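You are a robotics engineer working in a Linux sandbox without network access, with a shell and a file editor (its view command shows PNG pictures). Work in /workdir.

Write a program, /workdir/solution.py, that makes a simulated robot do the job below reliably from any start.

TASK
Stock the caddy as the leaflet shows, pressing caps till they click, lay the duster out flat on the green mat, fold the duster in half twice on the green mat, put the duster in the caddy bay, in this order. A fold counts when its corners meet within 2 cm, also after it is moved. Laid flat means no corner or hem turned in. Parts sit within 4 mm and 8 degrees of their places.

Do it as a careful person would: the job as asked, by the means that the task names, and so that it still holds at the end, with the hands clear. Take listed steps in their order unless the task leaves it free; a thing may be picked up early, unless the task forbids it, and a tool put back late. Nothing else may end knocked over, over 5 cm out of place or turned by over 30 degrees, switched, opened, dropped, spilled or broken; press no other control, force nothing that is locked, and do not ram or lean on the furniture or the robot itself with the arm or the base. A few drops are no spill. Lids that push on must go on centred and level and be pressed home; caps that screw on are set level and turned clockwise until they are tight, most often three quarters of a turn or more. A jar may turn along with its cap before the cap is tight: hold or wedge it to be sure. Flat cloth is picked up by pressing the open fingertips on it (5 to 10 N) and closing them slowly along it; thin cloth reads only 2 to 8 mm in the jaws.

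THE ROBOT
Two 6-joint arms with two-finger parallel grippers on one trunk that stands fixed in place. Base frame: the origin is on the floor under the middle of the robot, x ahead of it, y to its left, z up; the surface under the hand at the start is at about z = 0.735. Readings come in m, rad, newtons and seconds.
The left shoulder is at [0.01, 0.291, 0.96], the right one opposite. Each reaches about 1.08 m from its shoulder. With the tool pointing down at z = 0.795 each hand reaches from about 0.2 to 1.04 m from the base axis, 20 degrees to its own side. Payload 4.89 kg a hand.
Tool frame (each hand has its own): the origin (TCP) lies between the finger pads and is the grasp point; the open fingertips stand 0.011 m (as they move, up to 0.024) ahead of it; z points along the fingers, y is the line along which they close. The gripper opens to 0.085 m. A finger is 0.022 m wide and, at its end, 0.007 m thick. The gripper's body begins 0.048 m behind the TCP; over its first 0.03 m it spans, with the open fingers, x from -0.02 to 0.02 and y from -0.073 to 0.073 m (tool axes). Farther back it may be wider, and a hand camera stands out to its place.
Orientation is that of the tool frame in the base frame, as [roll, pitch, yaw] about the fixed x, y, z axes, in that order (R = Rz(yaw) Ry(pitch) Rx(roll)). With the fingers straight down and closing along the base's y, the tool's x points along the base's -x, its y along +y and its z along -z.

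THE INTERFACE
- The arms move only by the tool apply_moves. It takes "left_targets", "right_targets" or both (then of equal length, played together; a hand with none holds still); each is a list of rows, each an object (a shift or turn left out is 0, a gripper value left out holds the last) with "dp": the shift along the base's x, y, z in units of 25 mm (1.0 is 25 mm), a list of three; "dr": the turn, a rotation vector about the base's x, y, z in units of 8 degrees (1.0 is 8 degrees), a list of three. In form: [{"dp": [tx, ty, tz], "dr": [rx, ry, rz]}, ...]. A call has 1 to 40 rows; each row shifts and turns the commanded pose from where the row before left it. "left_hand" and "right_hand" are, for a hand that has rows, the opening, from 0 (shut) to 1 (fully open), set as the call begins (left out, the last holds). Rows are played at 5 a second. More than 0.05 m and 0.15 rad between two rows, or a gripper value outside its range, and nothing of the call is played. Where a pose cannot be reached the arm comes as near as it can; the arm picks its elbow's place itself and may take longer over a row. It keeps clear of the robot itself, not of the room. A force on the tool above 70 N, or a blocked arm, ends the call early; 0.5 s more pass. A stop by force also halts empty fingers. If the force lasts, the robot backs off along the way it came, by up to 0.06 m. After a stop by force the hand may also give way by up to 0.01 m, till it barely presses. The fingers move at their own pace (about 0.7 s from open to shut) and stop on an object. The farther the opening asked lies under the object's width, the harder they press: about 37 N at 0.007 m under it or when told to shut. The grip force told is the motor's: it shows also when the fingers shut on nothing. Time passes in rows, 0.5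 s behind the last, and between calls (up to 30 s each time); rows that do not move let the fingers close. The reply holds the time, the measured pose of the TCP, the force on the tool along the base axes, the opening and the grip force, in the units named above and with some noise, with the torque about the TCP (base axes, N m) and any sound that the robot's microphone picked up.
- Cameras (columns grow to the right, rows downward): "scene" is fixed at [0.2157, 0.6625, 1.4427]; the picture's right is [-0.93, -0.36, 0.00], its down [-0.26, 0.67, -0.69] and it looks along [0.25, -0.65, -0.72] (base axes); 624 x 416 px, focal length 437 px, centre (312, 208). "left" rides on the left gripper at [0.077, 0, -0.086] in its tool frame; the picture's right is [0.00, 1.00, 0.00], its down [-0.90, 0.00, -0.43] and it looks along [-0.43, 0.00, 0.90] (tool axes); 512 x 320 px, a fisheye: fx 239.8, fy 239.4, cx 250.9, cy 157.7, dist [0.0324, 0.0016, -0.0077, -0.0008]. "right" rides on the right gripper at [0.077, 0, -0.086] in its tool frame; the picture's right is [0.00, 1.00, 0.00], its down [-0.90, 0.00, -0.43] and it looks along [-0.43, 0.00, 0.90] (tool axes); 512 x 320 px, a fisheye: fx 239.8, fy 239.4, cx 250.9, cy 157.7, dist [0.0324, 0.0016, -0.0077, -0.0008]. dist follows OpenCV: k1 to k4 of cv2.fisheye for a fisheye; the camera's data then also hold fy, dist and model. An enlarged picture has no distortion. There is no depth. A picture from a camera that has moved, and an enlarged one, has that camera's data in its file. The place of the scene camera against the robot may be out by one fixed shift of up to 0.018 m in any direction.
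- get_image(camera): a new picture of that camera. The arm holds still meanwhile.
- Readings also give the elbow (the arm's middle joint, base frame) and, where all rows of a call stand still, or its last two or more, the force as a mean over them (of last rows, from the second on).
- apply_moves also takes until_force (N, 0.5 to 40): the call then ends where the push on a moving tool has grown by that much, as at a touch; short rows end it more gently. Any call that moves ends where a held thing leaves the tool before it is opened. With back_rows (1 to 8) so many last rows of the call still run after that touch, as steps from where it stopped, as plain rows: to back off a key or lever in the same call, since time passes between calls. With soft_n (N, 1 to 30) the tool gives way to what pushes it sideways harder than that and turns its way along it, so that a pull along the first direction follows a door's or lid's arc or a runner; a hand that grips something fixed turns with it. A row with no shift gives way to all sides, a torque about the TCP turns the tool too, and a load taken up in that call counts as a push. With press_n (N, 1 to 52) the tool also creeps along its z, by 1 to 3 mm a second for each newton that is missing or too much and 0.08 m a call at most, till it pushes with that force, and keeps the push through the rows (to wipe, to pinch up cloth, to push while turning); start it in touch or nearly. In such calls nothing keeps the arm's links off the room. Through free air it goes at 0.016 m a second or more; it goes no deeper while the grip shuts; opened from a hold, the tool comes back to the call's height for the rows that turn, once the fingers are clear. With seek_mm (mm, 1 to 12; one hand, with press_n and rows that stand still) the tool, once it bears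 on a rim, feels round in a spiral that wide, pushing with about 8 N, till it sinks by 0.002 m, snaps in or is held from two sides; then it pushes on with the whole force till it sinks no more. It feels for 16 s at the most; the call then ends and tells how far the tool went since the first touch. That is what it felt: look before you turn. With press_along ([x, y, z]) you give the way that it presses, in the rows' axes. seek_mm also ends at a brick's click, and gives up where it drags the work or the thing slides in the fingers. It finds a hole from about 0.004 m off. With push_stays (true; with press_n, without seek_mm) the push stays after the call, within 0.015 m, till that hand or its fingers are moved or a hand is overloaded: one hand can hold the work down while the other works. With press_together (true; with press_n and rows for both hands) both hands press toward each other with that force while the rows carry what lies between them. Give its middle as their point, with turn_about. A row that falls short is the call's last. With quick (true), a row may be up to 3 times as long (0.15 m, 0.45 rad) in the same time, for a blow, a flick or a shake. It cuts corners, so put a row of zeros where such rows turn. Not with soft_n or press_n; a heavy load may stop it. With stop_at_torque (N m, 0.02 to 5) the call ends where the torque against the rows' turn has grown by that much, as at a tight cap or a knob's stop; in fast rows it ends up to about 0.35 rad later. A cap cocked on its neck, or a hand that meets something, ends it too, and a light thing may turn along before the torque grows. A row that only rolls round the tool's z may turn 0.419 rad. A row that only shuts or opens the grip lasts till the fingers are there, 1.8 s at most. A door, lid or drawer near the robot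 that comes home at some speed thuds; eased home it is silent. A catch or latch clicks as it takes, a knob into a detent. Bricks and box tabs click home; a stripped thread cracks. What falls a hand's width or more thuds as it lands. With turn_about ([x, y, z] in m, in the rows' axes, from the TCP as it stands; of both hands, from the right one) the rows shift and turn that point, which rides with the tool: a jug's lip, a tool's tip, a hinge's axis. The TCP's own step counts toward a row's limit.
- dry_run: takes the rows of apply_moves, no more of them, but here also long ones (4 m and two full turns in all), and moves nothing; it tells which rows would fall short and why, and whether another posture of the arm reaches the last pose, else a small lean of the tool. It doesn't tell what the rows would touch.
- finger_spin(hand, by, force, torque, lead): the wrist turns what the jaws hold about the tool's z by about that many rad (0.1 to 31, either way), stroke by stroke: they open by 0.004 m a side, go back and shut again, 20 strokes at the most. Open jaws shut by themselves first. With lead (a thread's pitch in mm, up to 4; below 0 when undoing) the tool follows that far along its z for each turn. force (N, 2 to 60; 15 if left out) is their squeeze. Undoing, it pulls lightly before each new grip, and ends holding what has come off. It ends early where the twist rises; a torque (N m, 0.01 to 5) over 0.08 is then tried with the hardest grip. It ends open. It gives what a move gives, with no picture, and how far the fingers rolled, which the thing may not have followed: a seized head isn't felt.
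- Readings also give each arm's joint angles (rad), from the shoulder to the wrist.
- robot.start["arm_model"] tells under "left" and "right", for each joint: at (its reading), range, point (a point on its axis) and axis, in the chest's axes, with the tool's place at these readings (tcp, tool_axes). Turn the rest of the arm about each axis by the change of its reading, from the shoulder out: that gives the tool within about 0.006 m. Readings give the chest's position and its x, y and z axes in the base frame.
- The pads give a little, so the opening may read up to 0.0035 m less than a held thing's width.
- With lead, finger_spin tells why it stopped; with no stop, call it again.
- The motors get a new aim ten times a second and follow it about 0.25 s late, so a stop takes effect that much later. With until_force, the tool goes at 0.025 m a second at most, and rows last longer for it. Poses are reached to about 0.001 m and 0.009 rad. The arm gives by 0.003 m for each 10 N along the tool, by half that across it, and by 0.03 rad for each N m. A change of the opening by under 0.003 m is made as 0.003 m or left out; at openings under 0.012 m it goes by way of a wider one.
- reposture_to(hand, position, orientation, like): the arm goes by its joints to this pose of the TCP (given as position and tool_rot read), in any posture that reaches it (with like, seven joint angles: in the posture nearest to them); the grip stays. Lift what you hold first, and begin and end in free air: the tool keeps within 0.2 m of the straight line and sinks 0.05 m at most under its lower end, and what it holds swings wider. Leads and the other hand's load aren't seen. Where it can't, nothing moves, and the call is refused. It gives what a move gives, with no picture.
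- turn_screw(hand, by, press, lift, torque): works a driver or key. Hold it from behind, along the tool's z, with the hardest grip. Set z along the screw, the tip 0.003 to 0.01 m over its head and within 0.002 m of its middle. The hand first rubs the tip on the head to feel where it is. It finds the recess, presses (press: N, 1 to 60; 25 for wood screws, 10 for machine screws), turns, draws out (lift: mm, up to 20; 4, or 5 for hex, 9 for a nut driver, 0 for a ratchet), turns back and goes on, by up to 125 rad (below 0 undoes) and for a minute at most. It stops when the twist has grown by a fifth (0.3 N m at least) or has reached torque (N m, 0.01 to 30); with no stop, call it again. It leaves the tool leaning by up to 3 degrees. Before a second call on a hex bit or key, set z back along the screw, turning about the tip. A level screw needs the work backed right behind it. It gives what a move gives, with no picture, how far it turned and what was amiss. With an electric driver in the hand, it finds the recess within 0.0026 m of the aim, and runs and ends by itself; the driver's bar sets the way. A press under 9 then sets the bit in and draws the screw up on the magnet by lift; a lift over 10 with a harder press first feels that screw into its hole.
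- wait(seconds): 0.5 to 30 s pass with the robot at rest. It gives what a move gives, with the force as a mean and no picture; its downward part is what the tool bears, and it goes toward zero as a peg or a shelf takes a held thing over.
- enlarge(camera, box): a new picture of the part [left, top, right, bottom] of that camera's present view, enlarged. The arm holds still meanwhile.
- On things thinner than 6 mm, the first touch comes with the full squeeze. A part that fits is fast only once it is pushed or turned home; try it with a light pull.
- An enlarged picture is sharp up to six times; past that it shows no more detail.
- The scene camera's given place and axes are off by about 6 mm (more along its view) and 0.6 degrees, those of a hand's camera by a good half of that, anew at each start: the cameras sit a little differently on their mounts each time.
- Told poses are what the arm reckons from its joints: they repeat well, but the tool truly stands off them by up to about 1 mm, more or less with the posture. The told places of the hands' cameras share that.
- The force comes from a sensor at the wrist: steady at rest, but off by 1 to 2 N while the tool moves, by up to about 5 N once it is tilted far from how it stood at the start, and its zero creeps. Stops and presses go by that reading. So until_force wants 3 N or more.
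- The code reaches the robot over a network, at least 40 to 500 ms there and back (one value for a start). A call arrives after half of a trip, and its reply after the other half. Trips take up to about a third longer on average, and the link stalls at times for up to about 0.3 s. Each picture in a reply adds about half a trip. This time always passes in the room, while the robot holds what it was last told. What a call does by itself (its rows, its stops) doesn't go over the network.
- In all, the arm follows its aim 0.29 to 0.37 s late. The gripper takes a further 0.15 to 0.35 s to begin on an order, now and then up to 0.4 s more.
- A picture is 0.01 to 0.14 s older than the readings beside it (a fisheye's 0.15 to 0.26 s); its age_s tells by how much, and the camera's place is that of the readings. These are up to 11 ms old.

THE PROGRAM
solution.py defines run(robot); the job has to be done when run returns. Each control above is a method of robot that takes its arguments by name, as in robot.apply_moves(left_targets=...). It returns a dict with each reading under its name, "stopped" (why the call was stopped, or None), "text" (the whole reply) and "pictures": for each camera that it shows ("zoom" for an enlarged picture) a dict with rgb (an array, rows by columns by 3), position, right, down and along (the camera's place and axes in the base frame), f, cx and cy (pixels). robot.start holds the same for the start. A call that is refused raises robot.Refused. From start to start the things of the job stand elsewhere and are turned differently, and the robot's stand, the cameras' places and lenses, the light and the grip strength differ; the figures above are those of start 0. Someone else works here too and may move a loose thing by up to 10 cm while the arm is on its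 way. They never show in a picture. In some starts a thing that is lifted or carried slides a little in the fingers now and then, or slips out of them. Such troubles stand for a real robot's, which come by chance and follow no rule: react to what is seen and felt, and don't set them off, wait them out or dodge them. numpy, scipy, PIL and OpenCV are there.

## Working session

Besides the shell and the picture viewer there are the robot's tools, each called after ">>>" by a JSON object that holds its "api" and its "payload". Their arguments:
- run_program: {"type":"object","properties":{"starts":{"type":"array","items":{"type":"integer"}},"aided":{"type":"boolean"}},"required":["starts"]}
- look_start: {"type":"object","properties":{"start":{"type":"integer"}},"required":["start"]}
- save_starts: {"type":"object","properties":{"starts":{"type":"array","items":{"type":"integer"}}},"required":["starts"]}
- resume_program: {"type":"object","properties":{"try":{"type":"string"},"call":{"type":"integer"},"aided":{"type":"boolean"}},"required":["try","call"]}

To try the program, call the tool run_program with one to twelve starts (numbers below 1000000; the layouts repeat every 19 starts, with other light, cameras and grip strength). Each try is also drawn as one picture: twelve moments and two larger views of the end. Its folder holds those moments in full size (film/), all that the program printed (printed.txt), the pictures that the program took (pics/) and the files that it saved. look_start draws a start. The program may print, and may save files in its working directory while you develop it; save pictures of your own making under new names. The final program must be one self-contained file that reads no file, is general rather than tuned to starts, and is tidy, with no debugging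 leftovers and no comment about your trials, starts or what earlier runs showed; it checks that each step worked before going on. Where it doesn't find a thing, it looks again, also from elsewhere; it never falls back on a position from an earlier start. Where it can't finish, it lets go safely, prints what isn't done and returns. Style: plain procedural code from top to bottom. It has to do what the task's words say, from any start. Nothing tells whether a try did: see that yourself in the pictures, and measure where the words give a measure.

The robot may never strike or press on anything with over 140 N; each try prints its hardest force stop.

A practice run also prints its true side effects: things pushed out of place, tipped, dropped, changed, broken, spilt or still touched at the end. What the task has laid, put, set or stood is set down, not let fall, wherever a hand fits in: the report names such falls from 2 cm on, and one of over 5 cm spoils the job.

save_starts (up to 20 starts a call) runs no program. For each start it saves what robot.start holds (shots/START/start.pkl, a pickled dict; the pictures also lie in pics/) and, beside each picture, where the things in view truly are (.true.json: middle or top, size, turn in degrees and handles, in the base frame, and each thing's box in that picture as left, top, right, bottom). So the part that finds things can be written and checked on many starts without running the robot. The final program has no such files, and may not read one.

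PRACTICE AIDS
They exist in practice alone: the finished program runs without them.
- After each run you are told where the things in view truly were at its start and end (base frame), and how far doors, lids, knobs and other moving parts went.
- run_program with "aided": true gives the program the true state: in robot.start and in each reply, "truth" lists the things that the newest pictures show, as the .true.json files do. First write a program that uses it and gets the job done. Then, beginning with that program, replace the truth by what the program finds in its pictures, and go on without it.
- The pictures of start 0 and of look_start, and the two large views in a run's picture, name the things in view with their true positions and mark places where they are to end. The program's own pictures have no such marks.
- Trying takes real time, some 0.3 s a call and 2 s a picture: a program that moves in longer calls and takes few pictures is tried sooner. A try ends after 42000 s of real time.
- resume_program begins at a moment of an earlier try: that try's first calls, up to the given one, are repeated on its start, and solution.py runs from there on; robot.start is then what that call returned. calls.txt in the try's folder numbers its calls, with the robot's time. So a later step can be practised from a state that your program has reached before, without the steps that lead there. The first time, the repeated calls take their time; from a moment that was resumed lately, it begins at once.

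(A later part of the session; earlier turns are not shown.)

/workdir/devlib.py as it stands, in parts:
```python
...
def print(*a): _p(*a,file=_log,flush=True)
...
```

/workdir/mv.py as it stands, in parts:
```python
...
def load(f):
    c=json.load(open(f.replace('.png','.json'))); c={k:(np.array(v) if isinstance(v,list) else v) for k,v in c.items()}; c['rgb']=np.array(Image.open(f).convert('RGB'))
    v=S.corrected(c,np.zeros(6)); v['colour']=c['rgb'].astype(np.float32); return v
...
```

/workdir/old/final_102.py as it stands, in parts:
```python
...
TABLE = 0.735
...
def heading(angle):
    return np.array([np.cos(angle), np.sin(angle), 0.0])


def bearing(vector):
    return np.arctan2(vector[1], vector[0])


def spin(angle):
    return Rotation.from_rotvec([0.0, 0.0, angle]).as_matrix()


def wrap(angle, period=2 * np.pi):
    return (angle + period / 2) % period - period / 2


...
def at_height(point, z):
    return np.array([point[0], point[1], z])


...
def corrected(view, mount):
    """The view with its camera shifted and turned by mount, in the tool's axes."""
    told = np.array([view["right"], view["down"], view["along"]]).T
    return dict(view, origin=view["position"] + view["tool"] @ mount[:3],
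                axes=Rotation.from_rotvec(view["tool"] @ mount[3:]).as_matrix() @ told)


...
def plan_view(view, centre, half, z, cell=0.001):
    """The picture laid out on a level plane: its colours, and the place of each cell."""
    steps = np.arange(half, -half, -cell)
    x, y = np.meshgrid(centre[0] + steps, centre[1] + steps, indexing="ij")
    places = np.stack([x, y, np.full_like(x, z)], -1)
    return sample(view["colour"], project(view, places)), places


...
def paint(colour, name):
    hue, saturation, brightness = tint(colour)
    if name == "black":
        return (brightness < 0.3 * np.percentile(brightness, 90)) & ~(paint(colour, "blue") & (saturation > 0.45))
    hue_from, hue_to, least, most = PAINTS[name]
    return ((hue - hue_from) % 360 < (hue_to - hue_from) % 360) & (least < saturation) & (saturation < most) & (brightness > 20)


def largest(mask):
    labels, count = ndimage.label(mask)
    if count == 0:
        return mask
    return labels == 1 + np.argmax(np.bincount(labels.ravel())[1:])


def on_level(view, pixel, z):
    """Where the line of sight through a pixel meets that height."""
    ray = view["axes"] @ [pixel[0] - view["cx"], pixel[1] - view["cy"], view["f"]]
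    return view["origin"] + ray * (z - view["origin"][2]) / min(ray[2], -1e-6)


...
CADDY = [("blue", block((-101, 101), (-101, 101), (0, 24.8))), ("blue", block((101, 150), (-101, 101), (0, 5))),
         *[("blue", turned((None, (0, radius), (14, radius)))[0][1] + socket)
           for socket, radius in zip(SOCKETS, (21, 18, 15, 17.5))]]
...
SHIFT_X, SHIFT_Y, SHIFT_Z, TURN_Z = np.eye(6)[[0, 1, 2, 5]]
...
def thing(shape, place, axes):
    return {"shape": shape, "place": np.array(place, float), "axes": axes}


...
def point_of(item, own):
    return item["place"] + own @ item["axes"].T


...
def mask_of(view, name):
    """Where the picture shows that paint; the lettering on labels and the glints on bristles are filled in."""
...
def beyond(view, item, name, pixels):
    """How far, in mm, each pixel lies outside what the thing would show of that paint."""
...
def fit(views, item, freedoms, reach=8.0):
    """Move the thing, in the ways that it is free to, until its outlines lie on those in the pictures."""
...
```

View /workdir/v/b.png

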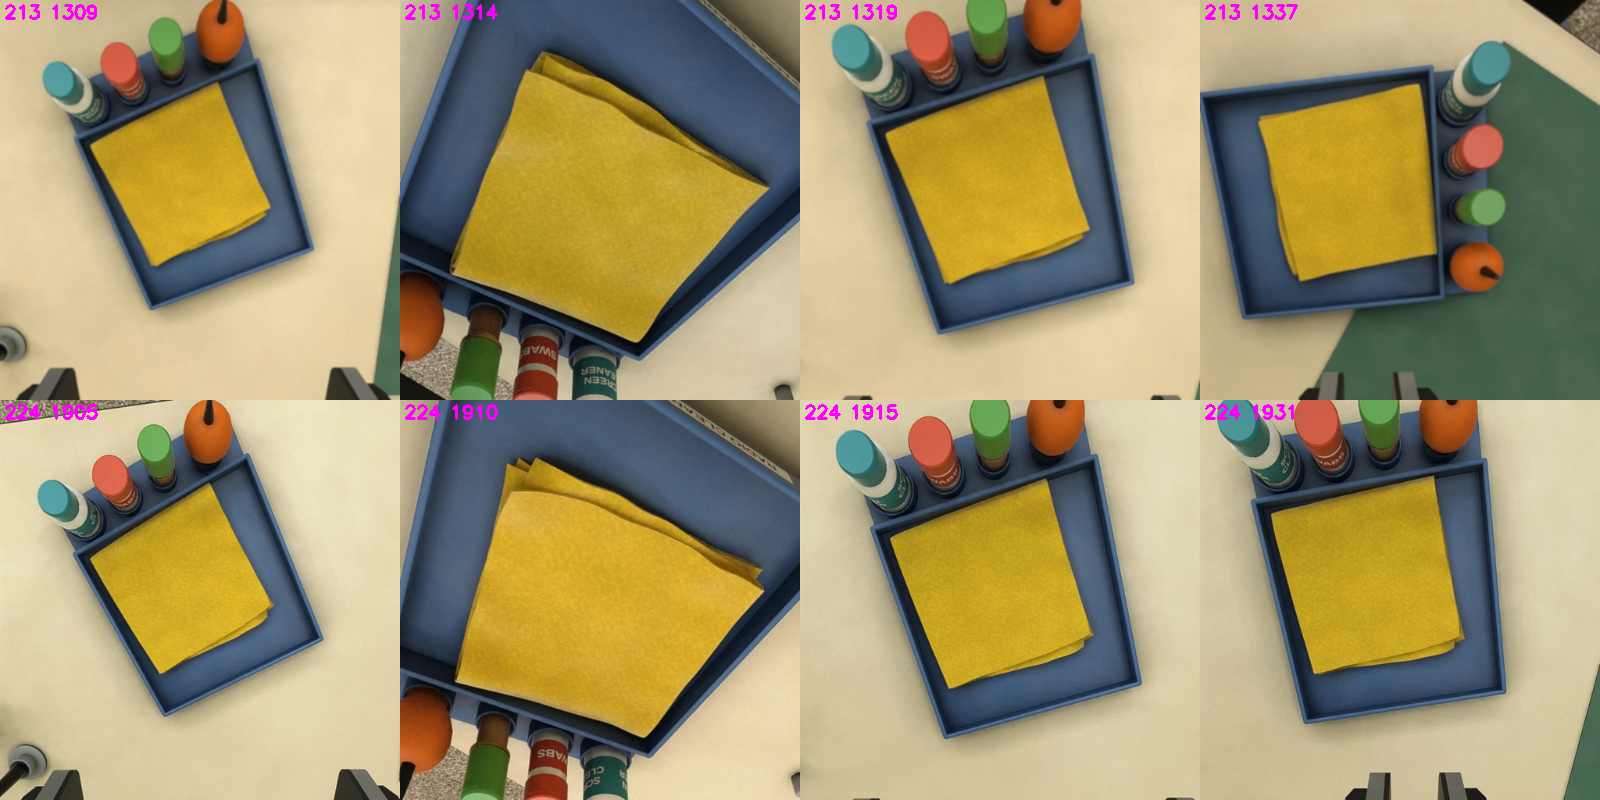

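```bash
cd /workdir; sed -n 1,400p src/p2_parts.py
```

```text
# ---------------------------------------------------------------- shapes of the rigid things

def turned(*pieces):
    """A round thing as convex pieces, each given by its paint and its (height, radius) steps in mm."""
    circle = np.array([heading(k * np.pi / 12) for k in range(24)])
    return [(name, np.vstack([r * circle + z * UP for z, r in steps]) / 1000) for name, *steps in pieces]


def block(xs, ys, zs):
    return np.array([[x, y, z] for x in xs for y in ys for z in zs]) / 1000


# lead: how far it slides into its place. grip and waist: where to hold it standing and lying.
# spare: how much higher it can be held to keep the duster out of the grip.
PARTS = {
    "bottle": dict(socket=0, lead=0.014, grip=0.058, spare=0.017, waist=0.040, width=0.034, shape=turned(
        (None, (0, 17), (22, 17)), ("teal", (22, 17), (60, 17)), (None, (60, 17), (68, 17), (72.5, 13)),
        ("black", (72.5, 6.5), (82, 6.3), (88, 5)))),
    "bottle cap": dict(socket=0, lead=0.016, onto="bottle", seat=0.0725, grip=0.028, waist=0.0125, width=0.027, shape=turned(
        ("teal", (0, 13.3), (21.5, 13.3), (25, 11.5)))),
    "tube": dict(socket=1, lead=0.014, grip=0.055, waist=0.033, width=0.028, shape=turned(
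        (None, (0, 14), (23, 14)), ("red", (23, 14), (50, 14)), (None, (50, 14), (57, 14)),
        (None, (57, 11.5), (64, 11.5), (70, 9)))),
    "tube cap": dict(socket=1, lead=0.013, onto="tube", seat=0.057, grip=0.027, waist=0.010, width=0.031, shape=turned(
        ("red", (0, 15.4), (18.5, 15.4), (20, 14.5)))),
    "brush": dict(socket=2, lead=0.014, grip=0.071, waist=0.024, width=0.021, shape=turned(
        ("brown", (0, 11), (39, 11)), ("brown", (39, 11), (42, 14), (45, 14)), (None, (45, 10.3), (56.5, 10.3)),
        ("black", (56.5, 10.2), (70, 10.2), (79, 9.3)))),
    "brush cap": dict(socket=2, lead=0.035, onto="brush", seat=0.045, grip=0.036, waist=0.020, width=0.028, shape=turned(
        ("green", (0, 14), (37.5, 14), (40, 12.5)))),
    "blower": dict(socket=3, lead=0.014, grip=0.061, waist=0.046, width=0.042, shape=turned(
        ("orange", (0, 13.3), (18, 13.3)),
        ("orange", (18, 13.3), (27, 18.5), (37, 21), (46, 21.5), (56, 19.8), (66, 15), (72.5, 4.5)),
        ("black", (72.5, 4.3), (104, 2)))),
}

# The caddy's own axes start under the middle of the bay, with x toward the sockets.
SOCKETS = np.array([[125.7, 74.0, 6.0], [125.7, 26.0, 6.0], [125.7, -18.2, 6.0], [125.7, -68.3, 6.0]]) / 1000
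CADDY = [("blue", block((-101, 101), (-101, 101), (0, 24.8))), ("blue", block((101, 150), (-101, 101), (0, 5))),
         *[("blue", turned((None, (0, radius), (14, radius)))[0][1] + socket)
           for socket, radius in zip(SOCKETS, (21, 18, 15, 17.5))]]

# Ways in which a fit may shift and turn a thing.
SHIFT_X, SHIFT_Y, SHIFT_Z, TURN_Z = np.eye(6)[[0, 1, 2, 5]]


# ---------------------------------------------------------------- fitting shapes to pictures

def thing(shape, place, axes):
    return {"shape": shape, "place": np.array(place, float), "axes": axes}


def nudged(item, change):
    return thing(item["shape"], item["place"] + change[:3], Rotation.from_rotvec(change[3:]).as_matrix() @ item["axes"])


def point_of(item, own):
    return item["place"] + own @ item["axes"].T


def paints_of(item):
    return sorted({name for name, _ in item["shape"] if name})


def mask_of(view, name):
    """Where the picture shows that paint; the lettering on labels and the glints on bristles are filled in."""
    if name not in view:
        view[name] = paint(view["colour"], name)
        if name in ("teal", "red", "black"):
            across = 1 + 2 * round(0.0012 * len(view[name]) / view["size"])
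            brush = cv2.getStructuringElement(cv2.MORPH_ELLIPSE, (across, across))
            view[name] = cv2.morphologyEx(view[name].astype(np.uint8), cv2.MORPH_CLOSE, brush) > 0
    return view[name]


def beyond(view, item, name, pixels):
    """How far, in mm, each pixel lies outside what the thing would show of that paint."""
    eye = (view["origin"] - item["place"]) @ item["axes"][:, 2]
    outside = np.full(len(pixels), 1e3)
    for own_name, points in sorted(item["shape"], key=lambda piece: -abs(piece[1][:, 2].mean() - eye)):
        sides = ConvexHull(project(view, point_of(item, points))).equations
        off = (pixels @ sides[:, :2].T + sides[:, 2]).max(1)
        outside = np.minimum(outside, off) if own_name == name else np.maximum(outside, -off)
    depth = (point_of(item, item["shape"][-1][1].mean(0) / 2) - view["origin"]) @ view["axes"][:, 2]
    return outside * 1000 * depth / view["f"]


def borders(view, item, within):
    """For each of the thing's paints, the pixels on that paint's border close to where it is expected."""
    found = []
    for name in paints_of(item):
        mask = mask_of(view, name)
        border = ndimage.binary_dilation(mask) & ~ndimage.binary_erosion(mask, border_value=1)
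        pixels = np.argwhere(border)[:, ::-1].astype(float)
        pixels = pixels[np.abs(beyond(view, item, name, pixels)) < within]
        found.append((name, pixels[::1 + len(pixels) // 300]))
    return found


def fit(views, item, freedoms, reach=8.0):
    """Move the thing, in the ways that it is free to, until its outlines lie on those in the pictures."""
    ways = np.array(freedoms) * [1e-3, 1e-3, 1e-3, 0.02, 0.02, 0.02]
    for within in (reach, reach / 2.5, reach / 6):
        seen = [(view, *border) for view in views for border in borders(view, item, within)]

        def misses(amounts):
            moved = nudged(item, amounts @ ways)
            return np.concatenate([0.05 * amounts, *(beyond(view, moved, name, pixels) for view, name, pixels in seen)])

        best = least_squares(misses, np.zeros(len(ways)), loss="cauchy", f_scale=within / 4, max_nfev=12)
        item = nudged(item, best.x @ ways)
    return item


def pixels_round(view, item):
    corners = project(view, point_of(item, np.vstack([points for _, points in item["shape"]])))
    low, high = corners.min(0), corners.max(0)
    return np.stack(np.meshgrid(*np.linspace(1.2 * low - 0.2 * high, 1.2 * high - 0.2 * low, 48).T), -1).reshape(-1, 2)


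def likeness(views, item):
    """From 0 to 1, how well the pictures show the thing at that place."""
    common = either = 0
    for view in views:
        pixels = pixels_round(view, item)
        for name in paints_of(item):
            painted = sample(mask_of(view, name).astype(np.uint8), pixels[None])[0] > 0
            off = beyond(view, item, name, pixels)
            common += (painted & (off < 0)).sum()
            either += ((off < 0) | (painted & (off < 5))).sum()
    return common / max(either, 1)


def floor_at(point):
    """The height of the table, or of the bay's floor if the point is over it."""
    caddy = bot["caddy"]
    own = (point - caddy["place"]) @ caddy["axes"]
    return caddy["place"][2] + 0.006 if np.abs(own[:2]).max() < 0.096 else TABLE


def lying_axes(way):
    return np.array([-UP, heading(way + np.pi / 2), heading(way)]).T


def lies(item):
    return abs(item["axes"][2, 2]) < 0.7


def middle_of(item):
    return point_of(item, item["shape"][-1][1][:, 2].max() / 2 * UP)


def refit(views, item, reach=8.0):
    """The part fitted anew where it rests, with its likeness."""
    item = fit(views, item, [SHIFT_X, SHIFT_Y, TURN_Z] if lies(item) else [SHIFT_X, SHIFT_Y], reach)
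    return dict(item, likeness=likeness(views, item))


def centred_on(view, item, name, pixel):
    """The thing slid along the table until what it shows of that paint is centred on the pixel."""
    pixels = pixels_round(view, item)
    shown = pixels[beyond(view, item, name, pixels) < 0.5]
    if len(shown) == 0:
        return item
    z = middle_of(item)[2]
    return dict(item, place=item["place"] + on_level(view, pixel, z) - on_level(view, shown.mean(0), z))


def sightings(views, name, rise=0.0):
    """Every patch of the part's paint in the first view, taken as that part standing and as that part lying."""
    view, shape = views[0], PARTS[name]["shape"]
    main = next(paint_name for paint_name, _ in shape if paint_name)
    height, radius = shape[-1][1][:, 2].max(), max(points[:, 0].max() for _, points in shape)
    labels, count = ndimage.label(ndimage.binary_closing(mask_of(view, main), iterations=3))
    found = []
    for k in range(1, count + 1):
        pixels = np.argwhere(labels == k)[:, ::-1]
        spot = on_level(view, pixels.mean(0), TABLE + height / 2)
        if not 0.6e-4 < len(pixels) * (length(spot - view["origin"]) / view["f"]) ** 2 < 35e-4:
            continue
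        foot = at_height(spot, floor_at(spot) + rise)
        guesses = [thing(shape, foot + radius * UP - height / 2 * heading(way), lying_axes(way))
                   for way in np.arange(12) * np.pi / 6]
        upright, *fallen = [centred_on(view, item, main, pixels.mean(0)) for item in [thing(shape, foot, np.eye(3)), *guesses]]
        found += [refit(views, upright), refit(views, max(fallen, key=lambda item: likeness(views, item)))]
    return found


# ---------------------------------------------------------------- finding the caddy and the parts

# From this far off the hand can look aslant from any side and stay above the leaflets.
OVER_LEAFLETS = 0.44


def locate_caddy(hand):
    """Look for the caddy from high up; its lettering tells which end is the bay."""
    for x, y in ((0.48, -0.05), (0.50, -0.25), (0.50, 0.15), (0.65, -0.10)):
        spot = np.array([x, y, TABLE])
        colour, places = plan_view(look_from(hand, spot, 0.55, 0.0, 0.15, field=1.5), spot, 0.33, TABLE + 0.015, 0.003)
        blue = largest(ndimage.binary_opening(paint(colour, "blue"), iterations=2))
        if blue.sum() < 1000:
            continue
        spot = places[blue].mean(0)
        view = look_from(hand, spot, 0.48, easy_yaw(hand, spot), 0.1)
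        colour, places = plan_view(view, spot, 0.22, TABLE + 0.02, 0.002)
        blue = largest(ndimage.binary_opening(paint(colour, "blue"), iterations=2))
        if blue.sum() < 5000:
            continue
        centre, sides, angle = cv2.minAreaRect((places[blue][:, :2] * 1000).astype(np.float32))
        way = np.radians(angle) + (np.pi / 2 if sides[1] > sides[0] else 0.0)
        ends = [thing(CADDY, at_height(np.array(centre) / 1000, TABLE + 0.001) - 0.0245 * heading(w), spin(w))
                for w in (way, way + np.pi)]
        letters = np.array([[[u, v, 0.006] for u in np.arange(-0.01, 0.01, 0.001) for v in np.arange(-0.03, 0.03, 0.001)]])
        caddy = min(ends, key=lambda end: sample(mask_of(view, "blue").astype(np.uint8),
                                                 project(view, point_of(end, letters))).sum())
        caddy = fit([view], caddy, [SHIFT_X, SHIFT_Y, TURN_Z], 16.0)
        log("caddy", caddy["place"].round(4), likeness([view], caddy))
        if likeness([view], caddy) > 0.75:
            bot["caddy"] = caddy
            return view
    raise RuntimeError("the caddy is not to be seen")


def calibrate(hand):
    """From several looks at the caddy, find where it stands, the camera's colour cast and how the camera sits on the hand."""
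    views = [locate_caddy(hand)]
    blue = np.median(views[0]["colour"][mask_of(views[0], "blue")], axis=0)
    bot["balance"][hand] = bot["balance"][hand] * (np.array([0.737, 1.0, 1.328]) * blue[1] / blue).astype(np.float32)
    caddy = bot["caddy"]
    for swing, aside in ((-1.4, 0.06), (-0.4, -0.07), (0.4, 0.07), (1.4, -0.06)):
        yaw = easy_yaw(hand, caddy["place"]) + swing
        spot = point_of(caddy, np.array([0.025, 0.0, 0.0])) + aside * heading(yaw + np.pi / 2) - 0.03 * heading(yaw)
        views.append(look_from(hand, spot, 0.30, yaw, 0.25, field=1.5))
    spread = np.array([0.003] * 3 + [0.006] * 3 + [0.02, 0.02, 0.0, 0.008, 0.008, 0.2])
    change = np.zeros(12)
    for within in (14.0, 5.0, 2.0):
        seen = [borders(corrected(view, change[:6]), nudged(caddy, change[6:]), within)[0][1] for view in views]

        def misses(amounts):
            moved = nudged(caddy, (amounts * spread)[6:])
            return np.concatenate([0.3 * amounts, *(beyond(corrected(view, (amounts * spread)[:6]), moved, "blue", pixels)
                                                    for view, pixels in zip(views, seen))])

        best = least_squares(misses, change / np.maximum(spread, 1e-9), loss="cauchy", f_scale=within / 4, max_nfev=15)
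        change = best.x * spread
    log("calibrated", hand, (change * 1000).round(1), np.median(np.abs(best.fun)).round(2))
    bot["mount"][hand], bot["caddy"] = change[:6], nudged(caddy, change[6:])


def track_caddy():
    """Look at the caddy and fit it anew; None if the picture's blue does not keep to its outline."""
    view = look("right", point_of(bot["caddy"], np.array([0.025, 0.0, 0.0])), 0.35)
    caddy = fit([view], bot["caddy"], [SHIFT_X, SHIFT_Y, TURN_Z], 10.0)
    pixels = np.argwhere(largest(mask_of(view, "blue")))[::17, ::-1].astype(float)
    if len(pixels) < 200:
        return None
    off = beyond(view, caddy, "blue", pixels)
    log("track", ((caddy["place"] - bot["caddy"]["place"]) * 1000).round(1), (length(point_of(caddy, SOCKETS) - point_of(bot["caddy"], SOCKETS)).max() * 1000).round(1), (off > 2).mean().round(3), (np.abs(off) < 4).mean().round(3))
    return caddy if (off > 2).mean() < 0.015 and (np.abs(off) < 4).mean() > 0.01 else None


def caddy_stayed():
    """Look whether the caddy still stands where it did; if not, find it anew."""
    caddy = track_caddy()
    if caddy and length(point_of(caddy, SOCKETS) - point_of(bot["caddy"], SOCKETS)).max() < 0.007:
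        return True
    calibrate("right")
    return False


def socket_point(name, height=0.0):
    return point_of(bot["caddy"], SOCKETS[PARTS[name]["socket"]] + height * UP)


def inspect(name, spot):
    """Look at a spot from aslant and from above; the part if it stands, lies or is propped there, and the view from above."""
    yaw = easy_yaw("right", spot)
    rivals = [other for other in PARTS if PARTS[other]["socket"] == PARTS[name]["socket"] and other not in bot["stocked"]]

    def at_spot(views, rise=0.0):
        return [(item["likeness"] - 0.02 * lies(item), other, item) for other in rivals
                for item in sightings(views, other, rise) if length((middle_of(item) - spot)[:2]) < 0.035]

    for toward, distance in ((yaw, 0.30), (yaw + 1.6, OVER_LEAFLETS), (yaw - 1.6, OVER_LEAFLETS)):
        views = [look_from("right", spot, distance, yaw, 0.5, toward, 0.15 / distance), look_from("right", spot, 0.33, yaw)]
        found = at_spot(views)
        log("inspect", name, [(other, lies(item), round(merit, 2)) for merit, other, item in found])
        if any(merit > 0.7 for merit, _, _ in found) or all(merit < 0.8 for merit, _, _ in at_spot(views[1:])):
            break
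    if all(merit < 0.72 for merit, _, _ in found):
        propped = [(other, fit(views, item, np.eye(6))) for _, other, item in found + at_spot(views, 0.021)]
        found += [(likeness(views, item) - 0.15, other, item) for other, item in propped]
        log("propped", [(other, item["axes"][2, 2].round(2), item["place"][2].round(3), round(merit, 2)) for merit, other, item in found[len(propped):]])
    merit, other, item = max(found, key=lambda entry: entry[0], default=(0.0, None, None))
    return (item, views[1]) if other == name and merit > 0.5 else None


def find(name, guess=None):
    """Find a loose part: at the guess, then in the pictures at hand, then in new ones from all round."""
    found = guess is not None and inspect(name, guess)
    if found:
        return found
    lookouts = [(0.55, -0.30, 0.3), (0.38, -0.16, 1.2), (0.72, -0.16, 0.6), (0.72, -0.46, 0.0), (0.38, -0.46, -0.9),
                (0.55, -0.30, -1.2), (0.52, 0.05, 0.9), (0.35, -0.30, 2.0), (0.78, -0.30, 0.3), (0.55, -0.62, -0.5),
                (0.52, 0.25, 1.0), (0.55, -0.10, 2.0)]
    views, tried = list(bot["survey"]), []
    for lookout in [None, *lookouts]:
        if lookout:
            views = [look_from("right", np.array([*lookout[:2], 0.76]), 0.50, lookout[2], 0.55, field=0.85)]
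            bot["survey"] = bot["survey"][-5:] + views
        seen = [(item["likeness"] * (0.55 if lies(item) and name != "brush cap" else 1.0), middle_of(item))
                for view in views for item in sightings([view], name)]
        for merit, spot in sorted(seen, key=lambda entry: -entry[0]):
            taken = tried + [socket_point(other, 0.04) for other in bot["stocked"]]
            if merit < 0.35 or any(length((spot - other)[:2]) < 0.025 for other in taken):
                continue
            tried.append(spot)
            found = spot[0] > 0.15 and length((spot - shoulder("right"))[:2]) < 0.92 and inspect(name, spot)
            if found:
                return found
    raise RuntimeError(f"the {name} is not to be found")


def clutter(view, centre, item=None):
    """Blurred plans of what stands round the centre, leaving out the given part, and of the duster."""
    colour, places = plan_view(view, centre, 0.42, TABLE + 0.01, 0.003)
    _, saturation, brightness = tint(colour)
    level = np.log(brightness + 10)
    edges = ndimage.maximum_filter(level, 3) - ndimage.minimum_filter(level, 3) > 0.25
    mat = ndimage.binary_dilation(paint(colour, "mat"), iterations=2)
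    seen = ndimage.binary_erosion(brightness > 0, iterations=3)
    busy = (edges | (saturation > 0.45) | paint(colour, "blue") | paint(colour, "black")) & ~mat & seen
    if item:
        whole = dict(item, shape=[("any", points) for _, points in item["shape"]])
        busy &= beyond(view, whole, "any", project(view, places).reshape(-1, 2)).reshape(busy.shape) > 7
    log_picture("clutter", colour * (1 - 0.6 * busy[..., None]))
    cloth = 1.0 * paint(colour, "yellow")
    return ndimage.gaussian_filter(busy + 0.2 * ~seen, 2.5), ndimage.gaussian_filter(cloth, 1.0), places[0, 0]


# The gripper's knuckles, body and camera, in the tool's axes.
HAND = np.vstack([block((-20, 0, 20), range(-70, 71, 14), (-48, -70)), block(range(40, 101, 15), (-22, 0, 22), (-66, -95)),
                  block(range(-40, 41, 20), range(-40, 41, 20), range(-95, -230, -25))])


def forearm(where):
    """Points along the underside of the right wrist and forearm, which hang low when the fingers lean outward."""
    wrist = where[:3] - 0.242 * tool_axes(where)[:, 2]
    outward = heading(easy_yaw("right", wrist))
    aside = np.cross(outward, UP)
    joint = wrist + 0.1 * unit(np.cross(tool_axes(where)[:, 2], aside))
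    return joint + block((-30, 20), range(0, 161, 40), [-55]) @ np.array([outward, aside, UP])


def cloth_between(plan, where, opening):
    _, cloth, corner = plan
    between = where[:3] + np.outer(np.linspace(-opening, opening, 31) / 2, tool_axes(where)[:, 1])
    return ndimage.map_coordinates(cloth, ((corner - between)[:, :2] / 0.003).T, order=1).sum()


def crowding(plan, where, opening):
    """How much of the clutter lies under the low parts of the right arm at that pose, and how much cloth between its pads."""
    busy, _, corner = plan
    reach = opening * 500
    fingers = block((-11, 0, 11), (-reach - 10, -reach, reach, reach + 10), (20, 0, -20))
    points = np.vstack([where[:3] + np.vstack([fingers, HAND]) @ tool_axes(where).T, forearm(where)])
    lowness = np.clip((TABLE + 0.13 - points[:, 2]) / 0.1, 0, 1) ** 2 + 0.1 * (points[:, 2] < TABLE + 0.125)
    under = ndimage.map_coordinates(busy, ((corner - points)[:, :2] / 0.003).T, order=1, cval=0.2)
    return lowness @ under + 3 * cloth_between(plan, where, opening)


# ---------------------------------------------------------------- stocking the caddy

def grip_on(name, item, yaw, lean):
    if lies(item):
        return pose(point_of(item, PARTS[name]["waist"] * UP) + 0.015 * UP, yaw, lean)
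    return pose(point_of(item, PARTS[name]["grip"] * UP), yaw, lean)


def way_to_grip(name, item, plan, opening):
    """The least crowded yaw that is in reach, with a lean where the upright hand does not get there."""
    easy = easy_yaw("right", item["place"])
    turns = np.arange(-2.2, 2.21, 0.2)
    if lies(item):
        turns = [turn for turn in wrap(bearing(item["axes"][:, 2]) - easy + np.array([0.0, np.pi])) if abs(turn) < 2.7]
    outward = unit(at_height(item["place"] - shoulder("right"), 0.0)) * (1 if length(item["place"][:2]) > 0.6 else -1)
    for slant in (0.0, 0.25, 0.45):
        ways = [(easy + turn, slant * np.sign(heading(easy + turn) @ outward)) for turn in turns
                if lies(item) or not slant or abs(heading(easy + turn) @ outward) > 0.7]
        ways.sort(key=lambda way: crowding(plan, grip_on(name, item, *way), opening) + 0.05 * abs(way[0] - easy))
        for way in ways[:6]:
            if reachable(*({"right": shifted(grip_on(name, item, *way), rise * UP)} for rise in (0.14, 0.07, 0.0))):
                return way
    raise RuntimeError(f"the {name} is out of reach")


def grasp(name, item, plan):
    """Close the right hand on the part from above and lift it; returns how it sits in the tool's axes."""
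    part = PARTS[name]
    opening, higher = min(OPEN, part["width"] + 0.026), 0.0
```

```bash
cd /workdir; cat > t224.py <<'E'
import json,numpy as np,cv2,time
from PIL import Image
G={}; exec(open('old/final_102.py').read(),G); globals().update({k:v for k,v in G.items() if not k.startswith('__')})
def pic(run,n,size):
    d=json.load(open(f'runs/{run}/pics/{n:03d}_zoom.json')); rgb=np.array(Image.open(f'runs/{run}/pics/{n:03d}_zoom.png').convert('RGB'))
    d={k:np.array(v) if isinstance(v,list) else v for k,v in d.items()}
    return corrected(dict(d,rgb=rgb,colour=rgb.astype(np.float32),tool=np.eye(3),size=size),np.zeros(6))
for run,ns in (('102_start213',(1319,1337)),('102_start224',(1915,1931))):
  for n in ns:
    view=pic(run,n,.35)
    aim=on_level(view,(256,256),TABLE)
    colour, places = plan_view(view, aim, 0.22, TABLE + 0.02, 0.002)
    for it in (2,1,0):
        m=paint(colour,"blue")
        blue = largest(ndimage.binary_opening(m, iterations=it) if it else m)
        centre, sides, angle = cv2.minAreaRect((places[blue][:, :2] * 1000).astype(np.float32))
        print(run,n,it,'aim',aim.round(3),blue.sum(),np.round(centre),np.round(sides),round(angle))
    way = np.radians(angle) + (np.pi / 2 if sides[1] > sides[0] else 0.0)
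    for w in (way,way+np.pi):
        c=thing(CADDY, at_height(np.array(centre) / 1000, TABLE + 0.001) - 0.0245 * heading(w), spin(w))
        c=fit([view], c, [SHIFT_X, SHIFT_Y, TURN_Z], 10.0)
        pixels = np.argwhere(largest(mask_of(view, "blue")))[::17, ::-1].astype(float)
        off = beyond(view, c, "blue", pixels)
        print('   ',np.degrees(wrap(bearing(c['axes'][:,0]))).round(1),'mid',point_of(c,np.array([.025,0,0])).round(3),(off>2).mean().round(3),(abs(off)<4).mean().round(3))
E
python3 t224.py; cat build.py; cat src/m_move.py; grep -n "see_caddy\|track_caddy\|locate_caddy" src/p*.py
```

```text
102_start213 1319 2 aim [ 0.414 -0.263  0.735] 5321 [ 401. -262.] [243. 201.] 21
102_start213 1319 1 aim [ 0.414 -0.263  0.735] 5347 [ 401. -262.] [243. 201.] 21
102_start213 1319 0 aim [ 0.414 -0.263  0.735] 5352 [ 401. -262.] [243. 201.] 21
    21.1 mid [ 0.4   -0.26   0.736] 0.003 0.115
    -159.2 mid [ 0.399 -0.264  0.736] 0.0 0.071
102_start213 1337 2 aim [ 0.42  -0.036  0.735] 5355 [444. -76.] [203. 247.] 35
102_start213 1337 1 aim [ 0.42  -0.036  0.735] 5417 [444. -76.] [203. 247.] 35
102_start213 1337 0 aim [ 0.42  -0.036  0.735] 5430 [444. -76.] [203. 247.] 35
    124.9 mid [ 0.441 -0.071  0.736] 0.0 0.123
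    -55.1 mid [ 0.445 -0.077  0.736] 0.008 0.13
102_start224 1915 2 aim [ 0.573 -0.205  0.735] 5419 [ 562. -200.] [244. 203.] 27
102_start224 1915 1 aim [ 0.573 -0.205  0.735] 5442 [ 562. -200.] [244. 203.] 27
102_start224 1915 0 aim [ 0.573 -0.205  0.735] 5452 [ 562. -200.] [244. 203.] 27
    26.9 mid [ 0.563 -0.2    0.736] 0.006 0.122
    -153.1 mid [ 0.557 -0.203  0.736] 0.0 0.11
102_start224 1931 2 aim [ 0.575 -0.167  0.735] 5396 [ 562. -186.] [244. 204.] 23
102_start224 1931 1 aim [ 0.575 -0.167  0.735] 5424 [ 562. -186.] [244. 204.] 23
102_start224 1931 0 aim [ 0.575 -0.167  0.735] 5437 [ 562. -186.] [244. 204.] 23
    22.8 mid [ 0.562 -0.186  0.736] 0.006 0.132
    -157.1 mid [ 0.557 -0.188  0.736] 0.0 0.104
import sys,os,re
parts=[f for f in ('p1_base','p2_parts','p3_cloth','p4_fold','p5_run') if os.path.exists(f'src/{f}.py')]
s='\n\n'.join(open(f'src/{f}.py').read() for f in parts)
if sys.argv[1]=='final':
    s=''.join(l for l in s.splitlines(True) if not re.match(r'\s*log(_\w+)?\(',l))
else:
    s+='\n\n'+open('src/dev_head.py').read()+'CAL2 = '+open('src/cal.txt').read()+'\n'+open('src/x_head.py').read()+'\n'+open(sys.argv[2]).read()
compile(s,'solution.py','exec'); open('solution.py','w').write(s)
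def packet(spot):
    rim = close_view(spot); spread_log(); frame = frame_of(rim)
    k = np.array(TRUTH["duster"]["own_corners"]).mean(0)[:2]; i = int(np.argmin(length(frame - k)))
    return rim, [at_height(frame[(i + j) % 4], MAT_TOP) for j in range(4)]
def pk(hand, size=0.12): log_picture("peek", look(hand, fingertips(here(hand)), size)["rgb"][::-1, ::-1])
def run(robot):
    robot = setup(robot); V = runno() - 40
    try:
        rim, (K, N1, N, M) = packet(mat_point(0, 0))
        if V == 0:
            for goal in (None, np.array([0.393 - 0.07, -0.156 - 0.075, MAT_TOP])):
                fw, inw = unit(N - N1), unit(N - M)
                move({"left": parked("left")})
                pinch({"right": grip_across(N - 0.005 * fw - 0.010 * inw, fw, 1.3, 0.785)}, 0.034, 1); pk("right")
                g = here("right"); P = fingertips(g); d = unit(N - K)
                if goal is None:
                    move(*({"right": shifted(g, s * d + z * UP)} for s, z in ((0.0, 0.03), (0.07, 0.04), (0.085, 0.002))), step=0.01); log_truth("dragged", "right")
                    slip_off(["right"], bearing(fw))
                    rim, (K, N1, N, M) = packet(mat_point(0.05, -0.05))
                else:
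                    stops = [{"right": shifted(g, 0.04 * UP)}]; tail = K.copy(); turn = 0.0; last = d
                    for s in np.arange(1, 31) / 30:
                        p = N + s * (goal - N); way = unit(p - tail); tail = p - 0.14 * way; turn += wrap(bearing(way) - bearing(last)); last = way
                        stops.append({"right": carried(g, P, p + (P - N) + UP * min(0.055, 0.02 + 0.3 * (1 - s)), turn * UP)})
                    move(*stops, step=0.014); log_truth("dragged", "right"); side_shot("peek")
                    set_jaws({"right": 0.02}); move({"right": shifted(here("right"), 0.08 * UP + 0.01 * way)}, step=0.015)
                    packet(goal + [0.07, 0.07, 0])
        else:
            for rep in range(2):
                fw, inw = unit(N - N1), unit(N - M)
                move({"left": parked("left")})
                a = grip_across(K + 0.02 * inw - 0.025 * fw, fw, 1.3, 0.775)
                move({"right": raised(a, 0.88)}, {"right": a}, jaws={"right": 0.0})
                feel({"right": raised(a, 0.752)}, 3); a = shifted(here("right"), 0.0015 * UP)
                move({"right": a}, {"right": shifted(a, 0.036 * fw)}, step=0.004); pk("right"); log_truth("pushed", None)
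                move({"right": a}, {"right": raised(a, 0.80)}, step=0.01)
                rim, (K, N1, N, M) = packet(mat_point(0, 0))
    except Exception:
        log(traceback.format_exc()[-600:])
src/p2_parts.py:195:def locate_caddy(hand):
src/p2_parts.py:226:    views = [locate_caddy(hand)]
src/p2_parts.py:250:def track_caddy():
src/p2_parts.py:264:    caddy = track_caddy()
src/p4_fold.py:248:def see_caddy():
src/p4_fold.py:250:    caddy = track_caddy()
src/p4_fold.py:294:        if not see_caddy():
src/p4_fold.py:295:            locate_caddy("right")
src/p4_fold.py:309:        if not see_caddy():
```

```bash
cd /workdir; sed -n 400,712p src/p2_parts.py
```

```text
    opening, higher = min(OPEN, part["width"] + 0.026), 0.0
    yaw, lean = way_to_grip(name, item, plan, opening)
    log("cloth", cloth_between(plan, grip_on(name, item, yaw, lean), opening).round(1))
    if cloth_between(plan, grip_on(name, item, yaw, lean), opening) > 1 and not lies(item):
        opening, higher = part["width"] + 0.009, part.get("spare", 0.0)
    move({"right": raised(grip_on(name, item, yaw, lean), 0.90)}, jaws={"right": opening})
    stay(["right"], 1)
    item = refit([look("right", middle_of(item), 0.13)], item)
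    log("hover", name, round(item["likeness"], 2), "yaw", round(yaw, 1), lean, "crowd", round(crowding(plan, grip_on(name, item, yaw, lean), opening), 2))
    log_error(name, item)
    if item["likeness"] < 0.5:
        return None
    if lies(item):
        yaw += wrap(bearing(item["axes"][:, 2]) - yaw, np.pi)
    goal = shifted(grip_on(name, item, yaw, lean), higher * UP)
    move({"right": raised(goal, goal[2] + (0.9 - goal[2]) * 0.7)}, step=0.02)
    there = not feel({"right": goal}, 5) and refit([look("right", middle_of(item), 0.12)], item)
    log("down", there and (round(there["likeness"], 2), ((there["place"] - item["place"]) * 1000).round(1)))
    if there and there["likeness"] > 0.45 and length(there["place"] - item["place"]) < 0.004:
        set_jaws({"right": part["width"] - 0.008})
        log("gripped", gap("right"), bot["now"]["right_grip_force"])
        if holds_part() and gap("right") < part["width"] + 0.004:
            start = here("right")
            axes = tool_axes(start)
            own = thing(item["shape"], (item["place"] - start[:3]) @ axes * [1, 0, 1], axes.T @ item["axes"])
            kept = move({"right": shifted(start, 0.02 * UP)}, {"right": shifted(start, 0.135 * UP)}, step=0.03)
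            return own if kept else None
    set_jaws({"right": opening})
    move({"right": raised(here("right"), CLEAR)})
    return None


def holds_part():
    return bot["now"]["right_grip_force"] > 4 and gap("right") > 0.012


def in_hand(own, where=None):
    where = here("right") if where is None else where
    axes = tool_axes(where)
    return thing(own["shape"], where[:3] + axes @ own["place"], axes @ own["axes"])


def check_hold(own):
    """Look whether the held part has slid or swung between the pads; how it sits now, or None if that is unclear."""
    held, start = in_hand(own), here("right")
    axes = tool_axes(start)
    view = look("right", middle_of(held), 0.12)
    swing = [*np.cross(axes[:, 1], held["place"] - start[:3]) * 20, *axes[:, 1]]
    best, merit = held, likeness([view], held) + 0.04
    for freedoms, doubt in (([-SHIFT_Z], 0.0), ([-SHIFT_Z, swing], 0.08)):
        fitted = fit([view], held, freedoms, 10.0)
        log("hold", round(likeness([view], held), 2), round(likeness([view], fitted), 2), ((middle_of(fitted) - middle_of(held)) @ axes * 1000).round(1), np.degrees(Rotation.from_matrix(fitted["axes"] @ held["axes"].T).as_rotvec() @ axes[:, 1]).round(1), gap("right"))
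        if likeness([view], fitted) - doubt > merit:
            best, merit = fitted, likeness([view], fitted)
    if merit < 0.52:
        return None
    return thing(own["shape"], (best["place"] - start[:3]) @ axes, axes.T @ best["axes"])


def pose_to_set(own, point, yaw):
    """The pose at which the held part stands upright with its foot at the point."""
    axis = own["axes"][:, 2]
    where = pose([0.0, 0.0, 0.0], yaw, np.arctan2(-axis[0], -axis[2]))
    where[:3] = point - in_hand(own, where)["place"]
    return where


def release(width):
    set_jaws({"right": width + 0.016})
    start = here("right")
    move({"right": shifted(start, 0.05 * UP)}, {"right": raised(start, CLEAR)}, step=0.03)


def clear_spots():
    """Free places, each with a yaw, for turning a part over; the freest first."""
    spots = []
    for centre in np.array([[0.50, -0.25, TABLE], [0.48, 0.12, TABLE]]):
        plan = clutter(look_from("right", centre, 0.58, 0.0, field=1.2), centre)
        for x in np.arange(-0.12, 0.16, 0.03):
            for y in np.arange(-0.15, 0.16, 0.03):
                for yaw in np.arange(-1.5, 2.0, 0.5):
                    spot = centre + [x, y, 0.025]
                    crowd = sum(crowding(plan, pose(spot, yaw, lean), width)
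                                for lean, width in ((-0.8, 0.0), (0.0, OPEN), (0.8, 0.04)))
                    spots.append((crowd + 0.1 * length(spot - centre), spot, yaw))
        spots.sort(key=lambda entry: entry[0])
        log("spots", [(round(c, 2), p.round(2), y) for c, p, y in spots[:2]])
        if spots[0][0] < 0.05:
            break
    return [(spot, yaw) for _, spot, yaw in spots[:40]]


def set_aside(name, own, spots, turn_over):
    """Set the held part down in a free place; to turn it over, grip it again aslant and give it a quarter turn."""
    part = PARTS[name]
    sense = -1 if own["axes"][0, 2] > 0.7 else 1

    def leaning(spot, yaw, lean):
        where = pose([0.0, 0.0, 0.0], yaw, sense * lean * np.pi / 4)
        where[:3] = spot - 0.015 * tool_axes(where)[:, 2]
        return {"right": where}

    for spot, yaw in spots:
        if reachable(leaning(spot + 0.15 * UP, yaw, 0), leaning(spot, yaw, -1), leaning(spot + 0.05 * UP, yaw, 1)):
            break
    else:
        raise RuntimeError(f"there is no room to set the {name} down")
    if not move({"right": pose(at_height(spot, 0.90), yaw)}, {"right": pose(spot + 0.075 * UP, yaw)}):
        return spot
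    feel({"right": pose(at_height(spot, TABLE + 0.02), yaw)}, 4)
    spot = at_height(spot, TABLE + max(0.018, part["width"] / 2 + 0.003))
    log("laid", spot.round(4), force("right"), sense)
    set_jaws({"right": part["width"] + 0.008})
    if turn_over and not play(route([leaning(spot, yaw, -k / 4) for k in range(1, 5)], turn=0.1), until_force=10):
        set_jaws({"right": part["width"] - 0.008})
        log("regrip", gap("right"))
        aloft = at_height(spot, TABLE + part["waist"] + 0.025)
        if move(*(leaning(aloft, yaw, k / 2) for k in range(-2, 3)), turn=0.1):
            for _ in range(2):
                if here("right")[2] > aloft[2]:
                    feel(leaning(at_height(spot, TABLE + 0.008), yaw, 1), 4)
        log("stood", here("right")[2].round(4), force("right"))
    set_jaws({"right": part["width"] + 0.02})
    move({"right": shifted(here("right"), 0.06 * UP - 0.04 * tool_axes(here("right"))[:, 2])},
         {"right": pose(at_height(spot, CLEAR), yaw)}, step=0.03)
    return spot


def open_end_first(item):
    """The lying cap with its axis pointing away from the end that shows the dark bore."""
    middle, easy = middle_of(item), easy_yaw("right", item["place"])
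    flipped = thing(item["shape"], 2 * middle - item["place"], spin(np.pi) @ item["axes"])
    best = (0.0, item)
    near, far = sorted((item, flipped), key=lambda end: -end["axes"][:, 2] @ heading(easy))
    for facing, other, distance, swing in ((near, far, 0.30, 1.15), (far, near, OVER_LEAFLETS, np.pi)):
        toward = easy + np.clip(wrap(bearing(facing["axes"][:, 2]) - easy), -swing, swing)
        if best[0] > 0.8 or not reachable({"right": viewpoint(middle, distance, easy, 0.6, toward)}):
            continue
        view = look_from("right", middle, distance, easy, 0.6, toward, 0.11 / distance)
        facing = refit([view], facing)
        disc = np.array([[[x, y, 0.0] for x in (-0.004, -0.002, 0.0, 0.002) for y in (-0.003, 0.0, 0.003)]])
        end, side = [np.median(sample(view["colour"], project(view, points)).max(-1))
                     for points in (point_of(facing, disc), middle + 0.013 * UP + disc)]
        log("end", round(facing["likeness"], 2), round(end / side, 2))
        best = max(best, (facing["likeness"], facing if end < 0.44 * side else other), key=lambda entry: entry[0])
    return best[1]


def head_first(view, item):
    """The lying bottle or tube with its axis pointing from its white foot to its darker head."""
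    span = 2 * item["shape"][1][1][:, 2].mean()
    flipped = thing(item["shape"], point_of(item, span * UP), item["axes"] * [1, -1, -1])
    patch = block([0], range(-4, 5), np.arange(-9, -2) + 1000 * span)[None]
    log("head", [np.percentile(sample(view["colour"], project(view, point_of(way, patch))), 15).round() for way in (item, flipped)])
    return min(item, flipped, key=lambda way: np.percentile(sample(view["colour"], project(view, point_of(way, patch))), 15))


def pick_up(name, guess):
    """Get the part into the right hand, upright; returns how it sits there."""
    for _ in range(8):
        item, view = find(name, guess)
        if lies(item) and name in ("bottle", "tube"):
            item = head_first(view, item)
        guess = middle_of(item)
        plan = clutter(view, guess, item)
        if lies(item) and "onto" in PARTS[name]:
            item = open_end_first(item)
        spots = clear_spots() if lies(item) else None
        own = grasp(name, item, plan)
        if own and spots:
            guess = set_aside(name, own, spots, True)
        elif own:
            return own
    raise RuntimeError(f"the {name} can't be picked up")


def row_yaw():
    """A yaw at which the fingers close across the row of sockets."""
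    easy = easy_yaw("right", bot["caddy"]["place"])
    return easy + wrap(bearing(bot["caddy"]["axes"][:, 1]) - easy, np.pi)


def hover_over_socket(name, own):
    """Carry the part over its socket, following the caddy if that has been moved; False if the part is lost on the way."""
    for last in (False, False, True):
        start = here("right")
        over = pose_to_set(own, at_height(socket_point(name), 0.875), row_yaw())
        if not move({"right": shifted(start, UP * max(0.0, over[2] - start[2]))}, {"right": over}, ease=0.3):
            return False
        stay(["right"], 1)
        if last or caddy_stayed():
            return holds_part()


def put_in(name, own):
    """Set the held part into its socket, or the held cap onto its part; False if it is lost or won't go in."""
    part = PARTS[name]
    seat = part.get("seat", 0.0)
    for aside in ((0.0, 0.0), (0.003, 0.0), (-0.003, 0.0), (0.0, 0.003), (0.0, -0.003)):
        own = hover_over_socket(name, own) and check_hold(own)
        if not own:
            return False
        log_caddy(name)
        goal = pose_to_set(own, socket_point(name, seat) + spin(row_yaw()) @ [*aside, 0.0], row_yaw())
        if not move({"right": shifted(goal, (part["lead"] + 0.012) * UP)}, step=0.03):
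            return False
        feel({"right": shifted(goal, -0.004 * UP)}, 4)
        log("touch", ((here("right") - goal)[:3] * 1000).round(1), force("right"))
        for _ in range(5):
            before = here("right")[2]
            if before - goal[2] < 0.002 or not holds_part():
                break
            stay(["right"], 4, press_n=10, soft_n=1, press_along=[0.0, 0.0, -1.0])
            log("ease", ((here("right") - goal)[:3] * 1000).round(1), force("right"))
            if before - here("right")[2] < 0.0003:
                break
        if not holds_part():
            return False
        if here("right")[2] - goal[2] < 0.45 * part["lead"]:
            release(part["width"])
            return True
    return False


def press_cap(name):
    """Push on the cap's top with the shut fingertips, harder each time, until it clicks."""
    top = pose(socket_point(name, PARTS[name]["seat"] + PARTS[name]["shape"][-1][1][:, 2].max() + 0.024), row_yaw())
    move({"right": shifted(top, 0.05 * UP)}, {"right": shifted(top, 0.014 * UP)}, jaws={"right": 0.006}, step=0.03)
    clicks = bot["clicks"]
    feel({"right": shifted(top, -0.006 * UP)}, 4)
    for newtons in (25, 35, 45, 52, 52):
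        stay(["right"], 5, press_n=newtons)
        log("press", newtons, ((here("right") - top)[:3] * 1000).round(1), force("right"))
        if bot["clicks"] > clicks or here("right")[2] < top[2] - 0.005:
            break
    move({"right": shifted(here("right"), 0.05 * UP)}, step=0.03)


def in_place(name):
    """Look across the row of sockets: does the part stand in its place?"""
    part = PARTS[name]
    easy = easy_yaw("right", bot["caddy"]["place"])
    across = easy + wrap(bearing(bot["caddy"]["axes"][:, 0]) - easy, np.pi)
    go_and_face("right", socket_point(name, 0.04), 0.30, across, 0.5)
    if not caddy_stayed():
        go_and_face("right", socket_point(name, 0.04), 0.30, across, 0.5)
    expected = thing(part["shape"], socket_point(name, part.get("seat", 0.0)), bot["caddy"]["axes"])
    view = look("right", middle_of(expected), 0.14)
    seen = refit([view], expected)
    log("in place?", name, round(seen["likeness"], 2), ((seen["place"] - expected["place"]) * 1000).round(1))
    return seen["likeness"] > 0.5 and length(seen["place"] - expected["place"]) < 0.004


def straighten(name):
    """Grip what stands in the part's socket and ease it up and down, in case it is wedged aslant."""
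    body = PARTS[PARTS[name].get("onto", name)]
    grip = pose(socket_point(name, body["grip"] + 0.004), row_yaw())
    move({"right": raised(grip, CLEAR)}, {"right": shifted(grip, 0.07 * UP)}, jaws={"right": body["width"] + 0.035})
    if not feel({"right": grip}, 5):
        set_jaws({"right": body["width"] - 0.004})
        move({"right": shifted(grip, 0.005 * UP)}, {"right": shifted(grip, 0.001 * UP)}, step=0.002)
    release(body["width"] + 0.01)


def settled(name):
    """Does the part stand in its place, if need be after being straightened?"""
    if in_place(name):
        return True
    straighten(name)
    return in_place(name)


def place_part(name):
    guess = None
    for _ in range(8):
        own = pick_up(name, guess)
        if put_in(name, own) and settled(name):
            return
        guess = None
        if holds_part():
            guess = set_aside(name, own, clear_spots(), "onto" in PARTS[name])
            calibrate("right")
    raise RuntimeError(f"the {name} won't go into its place")


def stock(name):
    """Put the part in its place and, if it is a cap, press it until it clicks."""
    clicks = bot["clicks"]
    try:
        place_part(name)
    except RuntimeError as trouble:
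        print("trying again:", trouble)
        clear_hands()
        calibrate("right")
        if not in_place(name):
            place_part(name)
    if "onto" not in PARTS[name]:
        return
    for _ in range(4):
        press_cap(name)
        log("CLICKS", bot["clicks"] - clicks)
        if bot["clicks"] > clicks:
            return
        if not settled(name):
            place_part(name)
    print(f"not done: the {name} did not click")


def stock_caddy():
    for name in PARTS:
        stock(name)
        bot["stocked"].append(name)
        log_placed(name)
```

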